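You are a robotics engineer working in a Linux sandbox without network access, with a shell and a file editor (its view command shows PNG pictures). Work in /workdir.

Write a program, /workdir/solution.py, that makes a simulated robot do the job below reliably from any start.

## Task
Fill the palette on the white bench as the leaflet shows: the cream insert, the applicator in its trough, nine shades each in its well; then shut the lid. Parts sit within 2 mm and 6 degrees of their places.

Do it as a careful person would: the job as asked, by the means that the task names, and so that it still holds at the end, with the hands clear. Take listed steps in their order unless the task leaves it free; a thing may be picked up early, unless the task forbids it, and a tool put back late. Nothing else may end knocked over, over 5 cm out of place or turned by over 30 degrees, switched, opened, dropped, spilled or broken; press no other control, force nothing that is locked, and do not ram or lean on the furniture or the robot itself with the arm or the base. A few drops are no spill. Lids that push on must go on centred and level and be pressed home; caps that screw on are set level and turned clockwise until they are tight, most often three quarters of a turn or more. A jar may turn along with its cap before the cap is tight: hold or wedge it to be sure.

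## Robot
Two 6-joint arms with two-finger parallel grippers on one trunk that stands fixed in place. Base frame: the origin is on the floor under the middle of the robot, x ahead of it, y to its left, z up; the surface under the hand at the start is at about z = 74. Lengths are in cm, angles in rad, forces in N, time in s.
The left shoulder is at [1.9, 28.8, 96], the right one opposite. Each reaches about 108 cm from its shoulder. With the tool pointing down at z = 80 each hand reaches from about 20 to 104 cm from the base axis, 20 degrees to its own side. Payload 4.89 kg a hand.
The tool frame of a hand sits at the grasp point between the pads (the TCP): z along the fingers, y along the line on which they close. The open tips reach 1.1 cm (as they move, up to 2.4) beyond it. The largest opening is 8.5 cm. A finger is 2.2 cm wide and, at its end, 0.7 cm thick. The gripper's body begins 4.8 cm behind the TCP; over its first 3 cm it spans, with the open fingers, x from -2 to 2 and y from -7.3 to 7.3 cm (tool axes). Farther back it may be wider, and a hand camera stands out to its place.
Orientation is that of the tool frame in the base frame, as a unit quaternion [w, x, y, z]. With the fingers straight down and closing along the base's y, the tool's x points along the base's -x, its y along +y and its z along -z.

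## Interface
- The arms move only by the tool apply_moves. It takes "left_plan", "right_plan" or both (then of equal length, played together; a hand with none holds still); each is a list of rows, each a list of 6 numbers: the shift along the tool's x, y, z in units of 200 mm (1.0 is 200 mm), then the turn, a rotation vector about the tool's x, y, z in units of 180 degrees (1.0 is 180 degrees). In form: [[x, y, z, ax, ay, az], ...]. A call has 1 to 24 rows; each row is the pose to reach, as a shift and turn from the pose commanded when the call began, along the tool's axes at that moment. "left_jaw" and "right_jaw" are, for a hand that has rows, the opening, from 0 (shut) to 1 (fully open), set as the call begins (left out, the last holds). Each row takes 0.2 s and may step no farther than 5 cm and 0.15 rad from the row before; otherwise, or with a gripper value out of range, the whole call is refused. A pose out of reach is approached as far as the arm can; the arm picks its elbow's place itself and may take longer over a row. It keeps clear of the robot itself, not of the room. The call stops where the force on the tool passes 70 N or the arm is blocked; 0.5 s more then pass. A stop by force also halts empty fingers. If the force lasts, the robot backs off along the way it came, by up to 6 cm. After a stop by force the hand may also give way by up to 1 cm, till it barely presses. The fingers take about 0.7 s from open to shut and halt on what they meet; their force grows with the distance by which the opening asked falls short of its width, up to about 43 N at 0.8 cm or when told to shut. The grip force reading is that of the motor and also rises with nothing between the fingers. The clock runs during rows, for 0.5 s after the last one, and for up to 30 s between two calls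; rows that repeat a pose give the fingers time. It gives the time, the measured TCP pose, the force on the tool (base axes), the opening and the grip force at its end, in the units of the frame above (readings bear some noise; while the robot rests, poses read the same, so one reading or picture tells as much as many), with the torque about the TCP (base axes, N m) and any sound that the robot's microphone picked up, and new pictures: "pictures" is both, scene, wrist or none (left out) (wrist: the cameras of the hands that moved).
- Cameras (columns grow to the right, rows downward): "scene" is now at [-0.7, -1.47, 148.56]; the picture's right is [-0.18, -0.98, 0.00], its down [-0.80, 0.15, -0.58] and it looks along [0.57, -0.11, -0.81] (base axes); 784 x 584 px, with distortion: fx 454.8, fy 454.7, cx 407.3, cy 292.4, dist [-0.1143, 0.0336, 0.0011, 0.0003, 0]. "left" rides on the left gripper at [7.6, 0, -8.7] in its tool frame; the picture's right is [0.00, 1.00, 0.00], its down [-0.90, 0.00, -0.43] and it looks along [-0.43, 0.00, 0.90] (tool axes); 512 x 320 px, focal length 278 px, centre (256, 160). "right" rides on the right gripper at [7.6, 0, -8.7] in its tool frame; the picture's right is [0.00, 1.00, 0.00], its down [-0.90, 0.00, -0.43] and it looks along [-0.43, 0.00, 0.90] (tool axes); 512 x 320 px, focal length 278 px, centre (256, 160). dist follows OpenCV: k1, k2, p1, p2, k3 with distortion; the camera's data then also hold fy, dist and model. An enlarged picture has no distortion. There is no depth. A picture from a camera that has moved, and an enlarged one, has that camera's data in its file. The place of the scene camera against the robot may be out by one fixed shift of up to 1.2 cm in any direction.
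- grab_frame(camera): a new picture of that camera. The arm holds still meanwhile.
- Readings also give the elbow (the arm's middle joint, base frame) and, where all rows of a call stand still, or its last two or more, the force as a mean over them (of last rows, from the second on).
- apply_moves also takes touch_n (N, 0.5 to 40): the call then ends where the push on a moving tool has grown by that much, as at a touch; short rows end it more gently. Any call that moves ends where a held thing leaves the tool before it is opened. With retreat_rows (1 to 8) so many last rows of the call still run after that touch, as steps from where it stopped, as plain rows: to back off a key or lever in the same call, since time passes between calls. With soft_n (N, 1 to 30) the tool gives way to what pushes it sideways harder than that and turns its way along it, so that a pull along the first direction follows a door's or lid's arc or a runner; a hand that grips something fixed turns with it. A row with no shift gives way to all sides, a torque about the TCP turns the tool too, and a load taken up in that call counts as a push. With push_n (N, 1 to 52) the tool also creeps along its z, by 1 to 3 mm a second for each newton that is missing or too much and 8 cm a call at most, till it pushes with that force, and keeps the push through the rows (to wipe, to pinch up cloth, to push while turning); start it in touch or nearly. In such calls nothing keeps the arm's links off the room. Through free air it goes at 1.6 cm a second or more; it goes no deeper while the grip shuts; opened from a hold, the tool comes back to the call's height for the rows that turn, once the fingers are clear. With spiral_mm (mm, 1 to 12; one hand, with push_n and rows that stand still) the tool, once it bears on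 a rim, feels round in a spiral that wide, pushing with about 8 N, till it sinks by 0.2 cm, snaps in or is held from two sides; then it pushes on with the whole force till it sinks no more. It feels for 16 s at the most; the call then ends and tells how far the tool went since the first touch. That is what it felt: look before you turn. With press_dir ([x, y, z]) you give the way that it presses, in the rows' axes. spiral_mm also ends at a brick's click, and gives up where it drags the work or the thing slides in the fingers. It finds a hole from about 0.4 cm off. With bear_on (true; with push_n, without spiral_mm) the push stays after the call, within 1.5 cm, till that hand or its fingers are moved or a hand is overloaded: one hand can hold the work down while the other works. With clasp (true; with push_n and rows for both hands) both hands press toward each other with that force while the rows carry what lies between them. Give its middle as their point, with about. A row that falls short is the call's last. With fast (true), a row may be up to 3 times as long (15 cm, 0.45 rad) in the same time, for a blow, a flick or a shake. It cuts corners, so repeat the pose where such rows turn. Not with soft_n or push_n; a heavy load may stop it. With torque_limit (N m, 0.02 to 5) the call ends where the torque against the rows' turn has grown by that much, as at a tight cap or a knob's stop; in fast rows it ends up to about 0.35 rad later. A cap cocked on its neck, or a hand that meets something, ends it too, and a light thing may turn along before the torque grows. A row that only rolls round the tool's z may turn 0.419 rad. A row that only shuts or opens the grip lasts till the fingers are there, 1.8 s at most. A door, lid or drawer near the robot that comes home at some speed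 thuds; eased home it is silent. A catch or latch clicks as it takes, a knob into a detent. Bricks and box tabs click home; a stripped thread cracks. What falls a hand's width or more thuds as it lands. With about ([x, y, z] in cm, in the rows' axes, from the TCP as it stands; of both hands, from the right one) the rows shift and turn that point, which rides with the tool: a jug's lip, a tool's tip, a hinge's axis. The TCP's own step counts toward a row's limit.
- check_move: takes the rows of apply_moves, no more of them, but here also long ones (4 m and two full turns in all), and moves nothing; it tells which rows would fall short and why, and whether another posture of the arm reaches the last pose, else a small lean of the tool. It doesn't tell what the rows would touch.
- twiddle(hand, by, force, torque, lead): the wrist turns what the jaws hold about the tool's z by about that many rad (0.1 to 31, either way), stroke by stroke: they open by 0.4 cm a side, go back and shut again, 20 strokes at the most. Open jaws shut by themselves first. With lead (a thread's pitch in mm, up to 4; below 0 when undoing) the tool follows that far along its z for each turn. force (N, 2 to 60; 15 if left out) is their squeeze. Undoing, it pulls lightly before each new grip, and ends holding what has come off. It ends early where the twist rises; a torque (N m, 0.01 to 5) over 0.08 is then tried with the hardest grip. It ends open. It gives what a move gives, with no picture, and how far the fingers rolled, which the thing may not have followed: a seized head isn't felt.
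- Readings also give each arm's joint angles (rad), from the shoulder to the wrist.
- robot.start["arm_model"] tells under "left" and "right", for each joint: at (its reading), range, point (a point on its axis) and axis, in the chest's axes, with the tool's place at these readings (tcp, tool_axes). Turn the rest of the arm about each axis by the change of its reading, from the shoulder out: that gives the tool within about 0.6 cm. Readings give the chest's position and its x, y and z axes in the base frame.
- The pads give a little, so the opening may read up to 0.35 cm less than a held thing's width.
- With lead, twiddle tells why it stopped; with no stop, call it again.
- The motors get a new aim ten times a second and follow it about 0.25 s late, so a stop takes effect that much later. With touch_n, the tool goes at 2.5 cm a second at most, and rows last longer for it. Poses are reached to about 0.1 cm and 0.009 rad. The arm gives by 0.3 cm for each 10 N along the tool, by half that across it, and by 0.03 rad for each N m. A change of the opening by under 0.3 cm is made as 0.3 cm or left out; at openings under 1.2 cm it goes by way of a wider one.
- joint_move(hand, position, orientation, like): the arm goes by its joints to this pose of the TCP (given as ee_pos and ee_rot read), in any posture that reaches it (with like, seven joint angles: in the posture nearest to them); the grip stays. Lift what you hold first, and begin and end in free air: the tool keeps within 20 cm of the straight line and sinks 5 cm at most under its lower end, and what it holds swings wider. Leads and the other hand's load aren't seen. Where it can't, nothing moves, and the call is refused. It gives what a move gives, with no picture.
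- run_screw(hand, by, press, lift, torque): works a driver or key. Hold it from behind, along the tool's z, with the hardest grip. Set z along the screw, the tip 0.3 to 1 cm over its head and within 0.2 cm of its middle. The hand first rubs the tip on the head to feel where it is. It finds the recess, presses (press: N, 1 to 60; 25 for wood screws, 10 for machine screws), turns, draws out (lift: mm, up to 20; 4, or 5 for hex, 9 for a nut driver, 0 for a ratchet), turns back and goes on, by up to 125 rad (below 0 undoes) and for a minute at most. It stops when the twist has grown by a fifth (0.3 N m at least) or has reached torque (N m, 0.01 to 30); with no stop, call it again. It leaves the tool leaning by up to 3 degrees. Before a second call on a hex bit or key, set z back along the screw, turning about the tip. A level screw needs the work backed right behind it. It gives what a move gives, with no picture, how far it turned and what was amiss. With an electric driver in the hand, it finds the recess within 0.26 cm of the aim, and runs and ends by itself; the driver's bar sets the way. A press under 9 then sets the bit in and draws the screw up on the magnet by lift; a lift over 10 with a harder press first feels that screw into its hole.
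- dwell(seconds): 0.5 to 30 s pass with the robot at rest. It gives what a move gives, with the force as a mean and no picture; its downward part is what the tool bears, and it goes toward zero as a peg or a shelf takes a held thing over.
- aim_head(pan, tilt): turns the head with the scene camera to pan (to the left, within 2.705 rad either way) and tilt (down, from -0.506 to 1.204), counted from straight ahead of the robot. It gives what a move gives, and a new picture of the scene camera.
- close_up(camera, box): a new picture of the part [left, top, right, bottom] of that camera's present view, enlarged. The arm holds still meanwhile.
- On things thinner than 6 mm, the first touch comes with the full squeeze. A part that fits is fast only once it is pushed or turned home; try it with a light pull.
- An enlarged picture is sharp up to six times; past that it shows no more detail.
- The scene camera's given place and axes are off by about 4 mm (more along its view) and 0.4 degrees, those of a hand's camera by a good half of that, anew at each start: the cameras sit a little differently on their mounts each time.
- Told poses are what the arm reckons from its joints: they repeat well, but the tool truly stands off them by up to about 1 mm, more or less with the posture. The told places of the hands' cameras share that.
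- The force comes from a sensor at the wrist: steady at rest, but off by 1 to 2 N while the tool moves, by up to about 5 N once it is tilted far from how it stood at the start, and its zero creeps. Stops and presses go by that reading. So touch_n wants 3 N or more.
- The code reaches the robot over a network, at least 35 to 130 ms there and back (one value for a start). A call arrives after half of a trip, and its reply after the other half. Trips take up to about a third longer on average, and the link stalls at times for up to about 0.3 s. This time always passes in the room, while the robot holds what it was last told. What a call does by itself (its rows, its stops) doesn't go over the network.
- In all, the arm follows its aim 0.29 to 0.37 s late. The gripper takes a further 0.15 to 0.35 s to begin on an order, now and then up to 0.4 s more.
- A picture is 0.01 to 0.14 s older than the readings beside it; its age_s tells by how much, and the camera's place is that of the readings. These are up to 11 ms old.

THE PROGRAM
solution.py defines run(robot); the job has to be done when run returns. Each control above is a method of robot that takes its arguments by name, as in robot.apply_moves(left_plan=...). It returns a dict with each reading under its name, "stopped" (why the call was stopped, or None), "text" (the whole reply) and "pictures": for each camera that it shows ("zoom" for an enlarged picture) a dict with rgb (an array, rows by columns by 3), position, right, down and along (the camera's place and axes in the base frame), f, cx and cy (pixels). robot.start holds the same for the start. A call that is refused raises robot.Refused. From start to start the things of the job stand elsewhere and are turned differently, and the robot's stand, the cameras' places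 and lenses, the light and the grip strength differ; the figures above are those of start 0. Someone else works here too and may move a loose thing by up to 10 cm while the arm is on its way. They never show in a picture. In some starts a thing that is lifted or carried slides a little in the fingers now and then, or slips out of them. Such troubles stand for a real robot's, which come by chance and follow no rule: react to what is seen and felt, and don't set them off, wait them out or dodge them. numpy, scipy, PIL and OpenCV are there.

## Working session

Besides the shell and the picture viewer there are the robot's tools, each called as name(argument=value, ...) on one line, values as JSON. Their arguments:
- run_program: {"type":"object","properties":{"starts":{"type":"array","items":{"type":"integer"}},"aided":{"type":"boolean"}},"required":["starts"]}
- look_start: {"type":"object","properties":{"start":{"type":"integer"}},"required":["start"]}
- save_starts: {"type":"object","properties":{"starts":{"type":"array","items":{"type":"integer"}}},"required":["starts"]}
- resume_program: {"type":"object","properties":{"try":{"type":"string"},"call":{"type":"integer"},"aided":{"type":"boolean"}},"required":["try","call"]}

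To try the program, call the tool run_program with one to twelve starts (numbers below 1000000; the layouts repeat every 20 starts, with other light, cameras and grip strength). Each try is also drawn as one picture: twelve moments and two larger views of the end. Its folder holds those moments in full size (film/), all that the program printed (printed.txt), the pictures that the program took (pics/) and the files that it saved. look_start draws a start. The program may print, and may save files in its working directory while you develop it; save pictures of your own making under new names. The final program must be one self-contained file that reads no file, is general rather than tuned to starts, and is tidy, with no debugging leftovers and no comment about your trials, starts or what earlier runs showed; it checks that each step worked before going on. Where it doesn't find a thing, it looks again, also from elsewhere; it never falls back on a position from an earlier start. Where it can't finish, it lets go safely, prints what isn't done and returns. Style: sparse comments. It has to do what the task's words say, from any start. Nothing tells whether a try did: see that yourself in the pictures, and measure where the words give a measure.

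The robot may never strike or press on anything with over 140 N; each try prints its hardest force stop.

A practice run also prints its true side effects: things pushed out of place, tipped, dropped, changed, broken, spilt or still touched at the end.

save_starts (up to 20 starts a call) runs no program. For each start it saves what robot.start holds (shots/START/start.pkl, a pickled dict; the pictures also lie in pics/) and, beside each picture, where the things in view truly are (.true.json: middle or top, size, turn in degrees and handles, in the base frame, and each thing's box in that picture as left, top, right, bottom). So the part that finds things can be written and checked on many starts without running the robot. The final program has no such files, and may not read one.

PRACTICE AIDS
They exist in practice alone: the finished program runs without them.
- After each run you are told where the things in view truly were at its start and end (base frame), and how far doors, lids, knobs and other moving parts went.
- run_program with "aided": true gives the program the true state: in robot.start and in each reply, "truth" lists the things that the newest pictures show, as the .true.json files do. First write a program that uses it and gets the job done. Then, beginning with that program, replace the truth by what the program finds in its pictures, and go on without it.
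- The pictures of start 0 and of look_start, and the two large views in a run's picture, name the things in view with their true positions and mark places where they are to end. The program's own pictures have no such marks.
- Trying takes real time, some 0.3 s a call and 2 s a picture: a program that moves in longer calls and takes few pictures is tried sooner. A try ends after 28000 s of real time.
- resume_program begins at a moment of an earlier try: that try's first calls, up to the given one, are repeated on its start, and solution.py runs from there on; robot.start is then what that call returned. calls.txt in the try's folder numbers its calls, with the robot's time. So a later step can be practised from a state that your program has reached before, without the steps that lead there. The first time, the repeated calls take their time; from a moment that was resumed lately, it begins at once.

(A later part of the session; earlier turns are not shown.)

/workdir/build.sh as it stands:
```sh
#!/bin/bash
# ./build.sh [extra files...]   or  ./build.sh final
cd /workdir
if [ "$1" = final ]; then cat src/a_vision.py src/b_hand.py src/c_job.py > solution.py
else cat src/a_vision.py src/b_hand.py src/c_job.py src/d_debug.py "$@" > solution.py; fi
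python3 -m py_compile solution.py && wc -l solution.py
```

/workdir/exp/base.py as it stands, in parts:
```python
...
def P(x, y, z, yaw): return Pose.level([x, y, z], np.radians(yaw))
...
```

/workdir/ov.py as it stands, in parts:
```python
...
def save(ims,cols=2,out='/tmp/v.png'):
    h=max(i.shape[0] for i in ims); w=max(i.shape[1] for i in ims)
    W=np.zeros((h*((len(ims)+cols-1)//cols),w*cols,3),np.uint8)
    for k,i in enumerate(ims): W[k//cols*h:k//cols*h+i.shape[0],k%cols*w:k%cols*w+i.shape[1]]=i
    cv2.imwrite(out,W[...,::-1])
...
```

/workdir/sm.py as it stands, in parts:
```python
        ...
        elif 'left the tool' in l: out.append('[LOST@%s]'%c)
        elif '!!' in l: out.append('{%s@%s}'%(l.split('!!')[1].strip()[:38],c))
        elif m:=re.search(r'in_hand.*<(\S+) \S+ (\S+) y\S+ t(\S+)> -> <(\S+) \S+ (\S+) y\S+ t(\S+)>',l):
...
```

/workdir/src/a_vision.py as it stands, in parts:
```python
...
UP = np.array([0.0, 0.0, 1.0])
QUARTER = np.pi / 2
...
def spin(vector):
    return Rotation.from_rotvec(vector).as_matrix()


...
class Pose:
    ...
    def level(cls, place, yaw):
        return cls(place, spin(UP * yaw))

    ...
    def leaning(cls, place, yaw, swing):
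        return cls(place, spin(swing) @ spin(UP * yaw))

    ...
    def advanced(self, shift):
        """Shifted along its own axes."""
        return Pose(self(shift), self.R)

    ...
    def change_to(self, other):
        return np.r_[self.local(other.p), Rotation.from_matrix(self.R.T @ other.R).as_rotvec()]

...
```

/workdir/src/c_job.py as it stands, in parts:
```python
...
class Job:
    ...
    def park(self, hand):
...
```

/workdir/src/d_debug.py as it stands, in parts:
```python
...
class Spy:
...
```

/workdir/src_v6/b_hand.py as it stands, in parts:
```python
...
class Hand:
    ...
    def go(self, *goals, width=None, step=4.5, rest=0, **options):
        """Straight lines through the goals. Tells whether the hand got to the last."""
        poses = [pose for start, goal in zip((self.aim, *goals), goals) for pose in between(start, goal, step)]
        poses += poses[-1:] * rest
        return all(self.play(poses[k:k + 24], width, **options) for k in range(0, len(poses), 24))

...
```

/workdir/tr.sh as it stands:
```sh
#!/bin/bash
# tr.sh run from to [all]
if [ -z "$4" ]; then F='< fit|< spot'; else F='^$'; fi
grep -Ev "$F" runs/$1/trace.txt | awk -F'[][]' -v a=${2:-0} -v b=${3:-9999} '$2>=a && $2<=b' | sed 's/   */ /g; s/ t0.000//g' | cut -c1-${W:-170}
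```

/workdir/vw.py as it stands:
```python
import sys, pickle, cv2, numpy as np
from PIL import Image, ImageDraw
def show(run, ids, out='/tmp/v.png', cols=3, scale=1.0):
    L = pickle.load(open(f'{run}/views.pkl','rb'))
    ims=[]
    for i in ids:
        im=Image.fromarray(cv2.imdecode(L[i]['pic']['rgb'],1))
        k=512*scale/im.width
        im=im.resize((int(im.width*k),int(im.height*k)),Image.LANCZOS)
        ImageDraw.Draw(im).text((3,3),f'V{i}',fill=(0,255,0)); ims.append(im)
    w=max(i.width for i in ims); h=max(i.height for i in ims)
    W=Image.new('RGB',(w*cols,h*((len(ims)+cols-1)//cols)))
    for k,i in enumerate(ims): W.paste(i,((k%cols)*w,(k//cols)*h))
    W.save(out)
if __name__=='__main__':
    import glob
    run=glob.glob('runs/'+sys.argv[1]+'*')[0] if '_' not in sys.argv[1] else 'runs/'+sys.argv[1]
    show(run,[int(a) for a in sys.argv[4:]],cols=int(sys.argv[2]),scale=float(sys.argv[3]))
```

```bash
cd /workdir && sed -i "s/elif '!!' in l: out.append/elif 'out of reach' in l: out.append('o')\n        elif '!!' in l: out.append/" sm.py && grep -h "out of reach" runs/052_start100/trace.txt | head -2 | cut -c1-250; grep -A3 "^125\|^ *125" runs/052_start100/calls.txt | cut -c1-200 | head; W=200 ./tr.sh 052_start104 280 302 all | grep -v "> None" | sed -E 's/\(<.*>\) ->/->/' | grep -v "out of reach\|< fit" | cut -c1-140 | tail -12;  W=200 ./tr.sh 052_start107 220 235 all | grep -v "> None" | sed -E 's/\(<.*>\) ->/->/' | grep -v "out of reach\|< fit" | cut -c1-140 | tail -12
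python3 vw.py 052_start100 3 1 43 44 46 && cp /tmp/v.png /tmp/a.png && python3 vw.py 052_start104 3 1 93 94 95 && cp /tmp/v.png /tmp/b.png && python3 vw.py 052_start107 3 1 71 72 73 && python3 -c "
from PIL import Image
a=[Image.open(f'/tmp/{n}.png') for n in 'abv']
W=Image.new('RGB',(a[0].width,sum(i.height for i in a)))
y=0
for i in a: W.paste(i,(0,y)); y+=i.height
W.save('/tmp/v.png')"
```

```text
[125]  !!  left hand out of reach, approached as far as the arm can: row 5 (row 5: joint 6 at its end (1 is at the shoulder); short by 0.4 cm and 0.052 rad)
125 218.1 s apply_moves
126 222.4 s apply_moves
127 224.7 s apply_moves
128 224.8 s close_up
[295] < spot ivory V92 [87. -5.4 75. ] 2.50 -> (0.47 <85.30 -6.40 75.00 y75.0>)
[295] < lies_there -> True
[295] < sweep -> True
[295] > locate left ivory -0.13 True
[301] < spot ivory V93 [87. -5.4 75.241] 4.50 ([51.715 -5.166 75. ] [49.515 -5.266 75. ] [ 62.4 -16.8 75.4] [83.5 -4.5 75.4] [ 67.6 -13.4 75
[301] < spot ivory V93 [87. -5.4 75.241] 4.50 ([51.715 -5.166 75. ] [49.515 -5.266 75. ] [ 62.4 -16.8 75.4] [83.5 -4.5 75.4] [ 67.6 -13.4 75
[301] < spot ivory V94 [87. -5.4 75.241] 4.50 ([51.715 -5.166 75. ] [49.515 -5.266 75. ] [ 62.4 -16.8 75.4] [83.5 -4.5 75.4] [ 67.6 -13.4 75
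[301] < spot ivory V94 [87. -5.4 75.241] 4.50 ([51.715 -5.166 75. ] [49.515 -5.266 75. ] [ 62.4 -16.8 75.4] [83.5 -4.5 75.4] [ 67.6 -13.4 75
[301] < spot ivory V95 [87. -5.4 75.241] 4.50 ([51.715 -5.166 75. ] [49.515 -5.266 75. ] [ 62.4 -16.8 75.4] [83.5 -4.5 75.4] [ 67.6 -13.4 75
[301] < spot ivory V95 [87. -5.4 75.241] 4.50 ([51.715 -5.166 75. ] [49.515 -5.266 75. ] [ 62.4 -16.8 75.4] [83.5 -4.5 75.4] [ 67.6 -13.4 75
[301] < measure ivory (V93 V94 V95) (<86.15 -1.01 74.54 y82.5> <85.94 -1.00 75.14 y82.5> <85.72 -1.00 75.74 y82.5> <86.05 -1.01 74.54 y82.5 
[301] < locate -> (V93 V94 V95)
[228] < spot ivory V70 [89.2 -8. 75. ] 2.50 -> (0.47 <87.10 -9.30 75.00 y75.0>)
[228] < lies_there -> True
[228] < sweep -> True
[228] > locate left ivory -0.13 True
[234] < spot ivory V71 [89.2 -8. 75.178] 4.50 ([34.9 56.8 75.4]) False -> (0.49 <87.50 -3.70 75.18 y82.5>)
[234] < spot ivory V71 [89.2 -8. 75.178] 4.50 ([34.9 56.8 75.4]) True -> (0.59 <87.00 -9.10 75.18 y82.5 t1.050>)
[234] < spot ivory V72 [89.2 -8. 75.178] 4.50 ([34.9 56.8 75.4]) False -> (0.49 <87.40 -3.70 75.18 y75.0>)
[234] < spot ivory V72 [89.2 -8. 75.178] 4.50 ([34.9 56.8 75.4]) True -> (0.60 <87.20 -9.30 75.18 y67.5 t0.550>)
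[234] < spot ivory V73 [89.2 -8. 75.178] 4.50 ([34.9 56.8 75.4]) False -> (0.50 <87.40 -3.80 75.18 y75.0>)
[234] < spot ivory V73 [89.2 -8. 75.178] 4.50 ([34.9 56.8 75.4]) True -> (0.59 <87.40 -3.80 75.18 y82.5 t1.050>)
[234] < measure ivory (V71 V72 V73) (<87.78 -3.74 74.48 y82.5> <87.54 -3.71 75.08 y82.5> <87.30 -3.67 75.68 y82.5> <87.27 -9.23 74.48 y82.5 
[234] < locate -> (V71 V72 V73)
```

View /tmp/v.png

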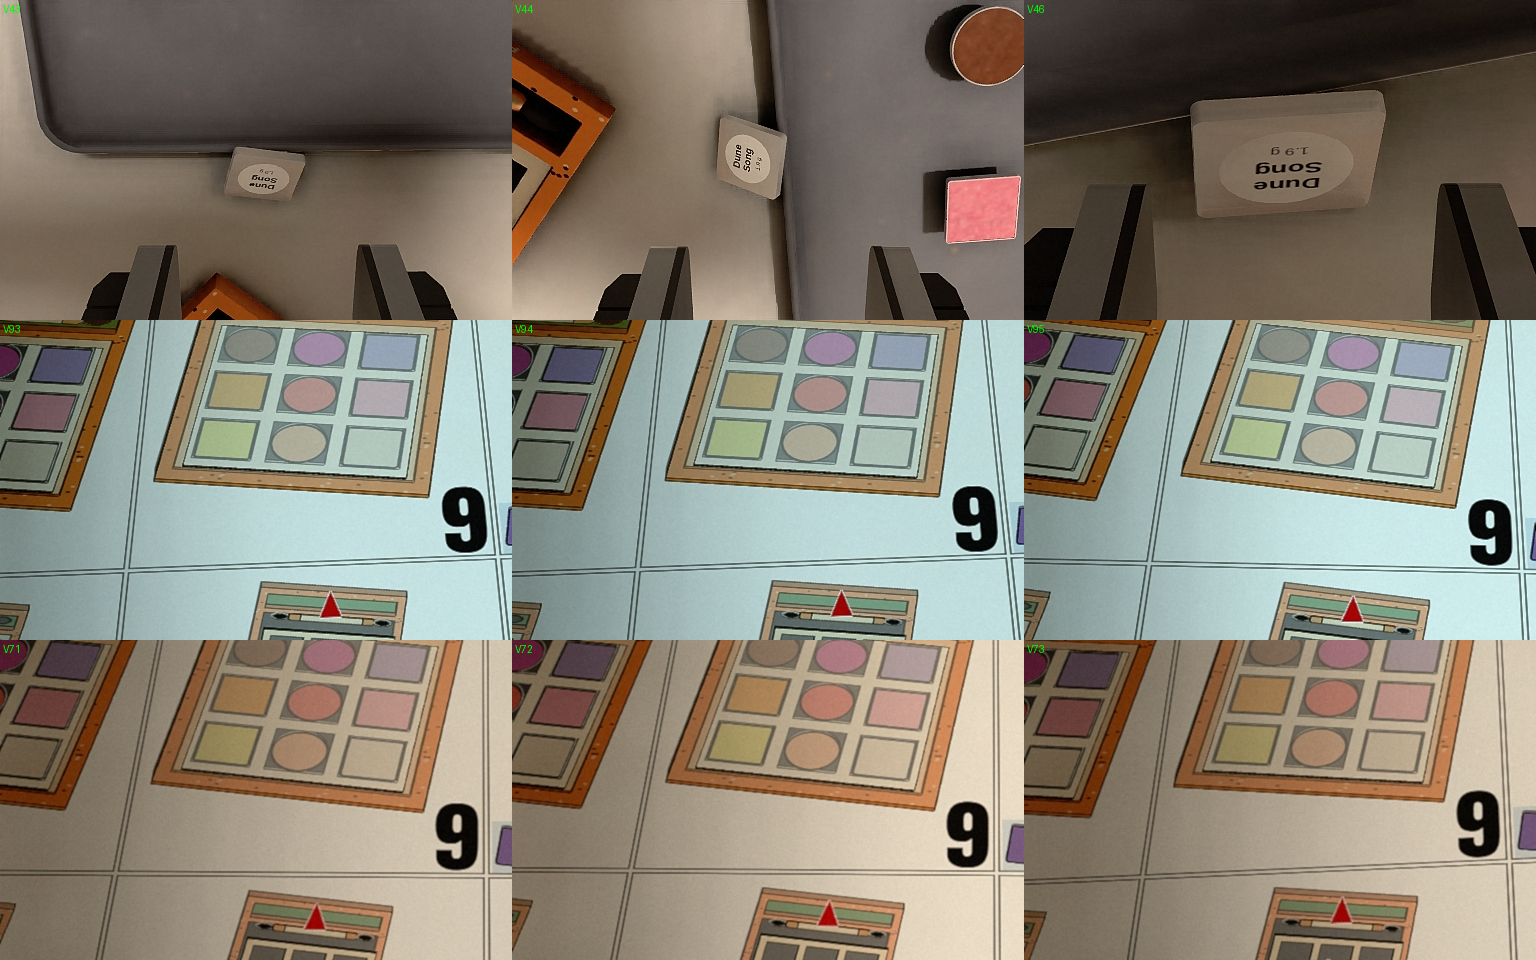

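```bash
cd /workdir && cat > exp/e13.py <<'E'
def experiment(robot):
    print([j['range'] for j in robot.start['arm_model']['left']['joints']] if 'joints' in robot.start['arm_model']['left'] else robot.start['arm_model']['left'])
    robot = Spy(robot); job = Job(robot)
    job.seen['palette'] = P(48.0, -8.4, 75.2, -127)
    left, right = job.hands
    for h in job.hands: job.park(h)
    for name, M in (('z+', Pose.level([52, 0, 110], 0.4)), ('z-', Pose.level([52, 0, 110], -0.4)), ('x+', Pose([52, 0, 112], spin([0.3, 0, 0]))), ('x-', Pose([52, 0, 112], spin([-0.3, 0, 0])))):
      for giver, taker in ((left, right), (right, left)):
        offer, ready = (M @ Pose.leaning(0 * UP, yaw, [-QUARTER * h.side, 0, 0]) for h, yaw in ((giver, QUARTER * giver.side), (taker, 0.0)))
        giver.go(Pose.level([50, 10 * giver.side, 110], 0))
        t0 = robot.dwell(seconds=0.5)['clock']
        a = giver.go(offer, step=3, rest=1); b = taker.go(ready.advanced(18 * UP), ready.advanced(8 * UP), rest=1)
        r = robot.dwell(seconds=0.5); print(name, giver.name, a, b, '%.1f' % (r['clock'] - t0), np.round(r[giver.name + '_joint angles'][4:], 2), np.round(r[taker.name + '_joint angles'][4:], 2), offer.change_to(giver.pose).round(2))
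        for h in (taker, giver): job.park(h)
E
./build.sh exp/base.py exp/e13.py
```

```text
1725 solution.py
```

run_program(starts=[0])

```text
start 0: the program ran to its end; ended at 125 s after 44 calls; force stops 0; side effects: none; picture: runs/053_start0/film.png
truly, at the start (base frame, cm): papaya palette middle [48.0, -8.3, 74.6], turned -127.0 degrees; nine well insert middle [59.9, -35.1, 75.4], turned -90.0 degrees; square ivory matte pan middle [42.1, 27.3, 75.5], turned -85.0 degrees; round peach metallic pan middle [50.5, -35.1, 75.5], turned -90.0 degrees; square lemon shimmer pan middle [44.5, -28.3, 75.5], turned -90.0 degrees; square pink metallic pan middle [49.2, 14.3, 75.5], turned -85.0 degrees; round coral red matte pan middle [42.7, 20.6, 75.5], turned -85.0 degrees; square marigold satin pan middle [44.4, -41.9, 75.5], turned -90.0 degrees; square lilac matte pan middle [48.1, 27.8, 75.5], turned -85.0 degrees; round berry glitter pan middle [50.5, -28.3, 75.5], turned -90.0 degrees; round cocoa satin pan middle [43.2, 13.8, 75.5], turned -85.0 degrees; sponge applicator middle [58.3, 21.8, 75.6], turned -175.0 degrees; square lagoon matte pan middle [50.4, -41.9, 75.5], turned -90.0 degrees; square fern shimmer pan middle [48.6, 21.0, 75.5], turned -85.0 degrees; left eyeshadow tray middle [52.2, 21.3, 74.8], turned -85.0 degrees; right eyeshadow tray middle [54.1, -35.1, 74.6], turned -90.0 degrees
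truly, at the end (base frame, cm): papaya palette middle [48.0, -8.3, 74.6], turned -127.0 degrees; nine well insert middle [59.9, -35.1, 75.4], turned -90.0 degrees; square ivory matte pan middle [42.1, 27.3, 75.5], turned -85.0 degrees; round peach metallic pan middle [50.5, -35.1, 75.5], turned -90.0 degrees; square lemon shimmer pan middle [44.5, -28.3, 75.5], turned -90.0 degrees; square pink metallic pan middle [49.2, 14.3, 75.5], turned -85.0 degrees; round coral red matte pan middle [42.7, 20.6, 75.5], turned -85.0 degrees; square marigold satin pan middle [44.4, -41.9, 75.5], turned -90.0 degrees; square lilac matte pan middle [48.1, 27.8, 75.5], turned -85.0 degrees; round berry glitter pan middle [50.5, -28.3, 75.5], turned -90.0 degrees; round cocoa satin pan middle [43.2, 13.8, 75.5], turned -85.0 degrees; sponge applicator middle [58.3, 21.8, 75.6], turned -175.0 degrees; papaya palette lid middle [58.4, -16.0, 79.7], turned to 140.0 degrees (shut 0.0, open 140.0); leaflet middle [82.0, -14.5, 87.3], turned -96.0 degrees; square fern shimmer pan middle [48.6, 21.0, 75.5], turned -85.0 degrees; left eyeshadow tray middle [52.2, 21.3, 74.8], turned -85.0 degrees
truly, parts that move: papaya palette lid turns from 0 (shut) to 140 (open) degrees: 140 at the start, 140 to 140 on the way, 140 at the end
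{'at': [0.30212, 0.29374, 0.0, 1.50954, 1.80345, 1.5701, 0.30247], 'range': [[-2.96706, 2.96706], [-1.65806, 1.95477], [0.0, 0.0], [0.03491, 2.86234], [-1.15192, 4.76475], [-2.96706, 2.96706], [-3.05433, 3.05433]], 'point': [[6.0, 42.0, 0.0], [1.89, 28.82, 0.0], [1.89, 28.82, 0.0], [17.54, 37.67, 40.68], [53.96, 26.32, 31.65], [50.18, 14.2, 31.65], [59.73, 11.22, 21.65]], 'axis': [[0.0, 0.0, -1.0], [0.2975, 0.9547, 0.0], [0.0, 0.0, 0.0], [0.2975, 0.9547, 0.0], [-0.2975, -0.9547, 0.0], [0.9547, -0.2975, 0.0003], [-0.0001, 0.0007, 1.0]], 'slides': [False, False, False, False, False, False, False], 'tcp': [59.73, 11.21, 7.45], 'tool_axes': [[-1.0, -0.0003, -0.0001], [-0.0003, 1.0, -0.0007], [0.0001, -0.0007, -1.0]]}
z+ left False True 10.8 [4.1  0.56 3.06] [ 0.34  0.42 -1.57] [ 0.03 -0.14  0.12  0.   -0.04 -0.03]
z+ right True False 9.4 [ 0.34  0.29 -0.01] [2.58 0.05 0.2 ] [ 0.03  0.13  0.05  0.    0.   -0.  ]
z- left True False 9.3 [ 0.34  0.29 -0.  ] [2.65 0.05 0.24] [ 0.01  0.01 -0.02  0.    0.    0.  ]
z- right False True 10.6 [4.11 0.56 3.06] [ 0.34  0.42 -1.56] [-0.06  0.04  0.12 -0.   -0.03  0.03]
x+ left True True 10.2 [2.54 0.32 1.95] [-0.69  0.3  -2.97] [ 0.04 -0.01 -0.01 -0.    0.    0.  ]
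Traceback (most recent call last):
  File "solution.py", line 1709, in run
    try: experiment(robot)
         ~~~~~~~~~~^^^^^^^
  File "solution.py", line 1725, in experiment
    for h in (taker, giver): job.park(h)
                             ~~~~~~~~^^^
  File "solution.py", line 886, in park
    raise Stuck(f"the {hand.name} arm can't get out of the way")
<run_path>.Stuck: the right arm can't get out of the way
```

```bash
cd /workdir && cat > exp/e13.py <<'E'
def experiment(robot):
    robot = Spy(robot); job = Job(robot)
    job.seen['palette'] = P(48.0, -8.4, 75.2, -127)
    left, right = job.hands
    for h in job.hands: job.park(h)
    def J(h): return str(np.round(robot.dwell(seconds=0.5)[h.name + '_joint angles'][4:], 2))
    for x, y, yaw in ((50, 10, 0), (38, 40, 2), (72, 35, -2), (40, -12, 1.5), (70, -10, -1.5)):
      for giver, taker in ((left, right), (right, left)):
        M = Pose.level([52, 0, 110], 0.55 * giver.side)
        offer, ready = (M @ Pose.leaning(0 * UP, yaw, [-QUARTER * h.side, 0, 0]) for h, yaw in ((giver, -QUARTER * giver.side), (taker, 0.0)))
        start = Pose.level([x, y * giver.side, 110], yaw)
        giver.go(start); out = [giver.name]
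        via = Pose.level(offer.p, offer.yaw)
        out += [giver.go(via, offer, step=3, rest=1), J(giver), taker.go(ready.advanced(14 * UP), rest=1), J(taker), taker.go(ready.advanced(4.5 * UP), rest=1), J(taker)]
        out += [offer.change_to(giver.pose).round(2), ready.change_to(taker.pose).round(2)]
        taker.go(ready.advanced(14 * UP)); job.park(taker); out += [giver.go(via, start), J(giver), J(taker)]
        job.park(giver); print(*out)
E
./build.sh exp/base.py exp/e13.py
```

```text
1728 solution.py
```

run_program(starts=[0], aided=true)

```text
start 0: the program ran to its end; ended at 395 s after 144 calls; force stops 0; side effects: none; picture: runs/054_start0/film.png
truly, at the start (base frame, cm): papaya palette middle [48.0, -8.3, 74.6], turned -127.0 degrees; nine well insert middle [59.9, -35.1, 75.4], turned -90.0 degrees; square ivory matte pan middle [42.1, 27.3, 75.5], turned -85.0 degrees; round peach metallic pan middle [50.5, -35.1, 75.5], turned -90.0 degrees; square lemon shimmer pan middle [44.5, -28.3, 75.5], turned -90.0 degrees; square pink metallic pan middle [49.2, 14.3, 75.5], turned -85.0 degrees; round coral red matte pan middle [42.7, 20.6, 75.5], turned -85.0 degrees; square marigold satin pan middle [44.4, -41.9, 75.5], turned -90.0 degrees; square lilac matte pan middle [48.1, 27.8, 75.5], turned -85.0 degrees; round berry glitter pan middle [50.5, -28.3, 75.5], turned -90.0 degrees; round cocoa satin pan middle [43.2, 13.8, 75.5], turned -85.0 degrees; sponge applicator middle [58.3, 21.8, 75.6], turned -175.0 degrees; square lagoon matte pan middle [50.4, -41.9, 75.5], turned -90.0 degrees; square fern shimmer pan middle [48.6, 21.0, 75.5], turned -85.0 degrees; left eyeshadow tray middle [52.2, 21.3, 74.8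], turned -85.0 degrees; right eyeshadow tray middle [54.1, -35.1, 74.6], turned -90.0 degrees
truly, at the end (base frame, cm): papaya palette middle [48.0, -8.3, 74.6], turned -127.0 degrees; nine well insert middle [59.9, -35.1, 75.4], turned -90.0 degrees; square ivory matte pan middle [42.1, 27.3, 75.5], turned -85.0 degrees; round peach metallic pan middle [50.5, -35.1, 75.5], turned -90.0 degrees; square lemon shimmer pan middle [44.5, -28.3, 75.5], turned -90.0 degrees; square pink metallic pan middle [49.2, 14.3, 75.5], turned -85.0 degrees; round coral red matte pan middle [42.7, 20.6, 75.5], turned -85.0 degrees; square marigold satin pan middle [44.4, -41.9, 75.5], turned -90.0 degrees; square lilac matte pan middle [48.1, 27.8, 75.5], turned -85.0 degrees; round berry glitter pan middle [50.5, -28.3, 75.5], turned -90.0 degrees; round cocoa satin pan middle [43.2, 13.8, 75.5], turned -85.0 degrees; sponge applicator middle [58.3, 21.8, 75.6], turned -175.0 degrees; square lagoon matte pan middle [50.4, -41.9, 75.5], turned -90.0 degrees; right eyeshadow tray middle [54.1, -35.1, 74.6], turned -90.0 degrees; round cobalt metallic pan middle [44.5, -35.1, 75.5], turned -90.0 degrees; papaya palette lid middle [58.4, -16.0, 79.7], turned to 140.0 degrees (shut 0.0, open 140.0)
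truly, parts that move: papaya palette lid turns from 0 (shut) to 140 (open) degrees: 140 at the start, 140 to 140 on the way, 140 at the end
left True [4.21 0.78 0.  ] True [ 0.22  0.61 -1.57] True [ 0.28  0.48 -1.57] [-0.07  0.01  0.01  0.   -0.   -0.  ] [-0.07 -0.03  4.5   0.    0.    0.  ] True [1.67 1.57 0.38] [ 1.58  1.57 -0.34]
right True [4.22 0.78 0.01] True [ 0.24  0.61 -1.56] True [ 0.27  0.48 -1.58] [ 0.08 -0.   -0.01  0.   -0.01 -0.  ] [ 0.04  0.01  4.57 -0.   -0.   -0.  ] True [1.68 1.57 0.39] [ 1.58  1.57 -0.34]
left True [4.21 0.77 0.  ] True [ 0.24  0.61 -1.56] True [ 0.27  0.48 -1.58] [ 0.02  0.05  0.05 -0.   -0.    0.  ] [-0.03  0.06  4.44  0.   -0.    0.  ] True [1.56 1.57 1.63] [ 1.58  1.58 -0.34]
right True [4.2  0.77 0.  ] True [ 0.23  0.61 -1.56] True [ 0.27  0.48 -1.58] [-0.    0.02  0.01  0.    0.   -0.  ] [-0.03 -0.04  4.47 -0.01 -0.   -0.  ] True [ 1.55  1.57 -2.37] [ 1.58  1.57 -0.34]
left True [4.2  0.78 0.  ] True [ 0.23  0.61 -1.57] True [ 0.28  0.48 -1.56] [-0.01  0.03 -0.03  0.    0.    0.  ] [-0.05 -0.05  4.47 -0.   -0.   -0.  ] True [ 1.61  1.57 -2.09] [ 1.57  1.57 -0.34]
right True [ 4.21  0.77 -0.  ] True [ 0.24  0.61 -1.56] True [ 0.27  0.49 -1.57] [-0.06 -0.07  0.02  0.    0.    0.  ] [-0.03 -0.05  4.51 -0.    0.    0.  ] True [1.61 1.57 1.9 ] [ 1.58  1.57 -0.34]
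left True [4.22 0.78 0.  ] True [ 0.23  0.61 -1.56] True [ 0.28  0.48 -1.57] [-0.   -0.08 -0.04  0.   -0.   -0.  ] [-0.03 -0.    4.47  0.   -0.    0.  ] True [1.63 1.57 2.3 ] [ 1.57  1.57 -0.34]
right True [4.21 0.78 0.  ] True [ 0.24  0.61 -1.56] True [ 0.29  0.48 -1.56] [-0.01 -0.05  0.02  0.   -0.    0.  ] [-0.09  0.03  4.47  0.   -0.    0.  ] True [ 1.63  1.57 -0.7 ] [ 1.58  1.57 -0.34]
left True [4.21 0.77 0.  ] True [ 0.22  0.61 -1.57] True [ 0.28  0.48 -1.57] [-0.    0.02  0.06 -0.   -0.    0.  ] [ 0.01 -0.    4.53 -0.   -0.   -0.  ] True [ 1.21  1.57 -0.98] [ 1.59  1.57 -0.34]
right True [4.21 0.78 0.  ] True [ 0.23  0.61 -1.57] True [ 0.29  0.48 -1.57] [-0.01  0.08  0.02  0.   -0.   -0.  ] [-0.1   0.08  4.48  0.   -0.    0.  ] True [1.21 1.57 2.02] [ 1.58  1.57 -0.34]
```

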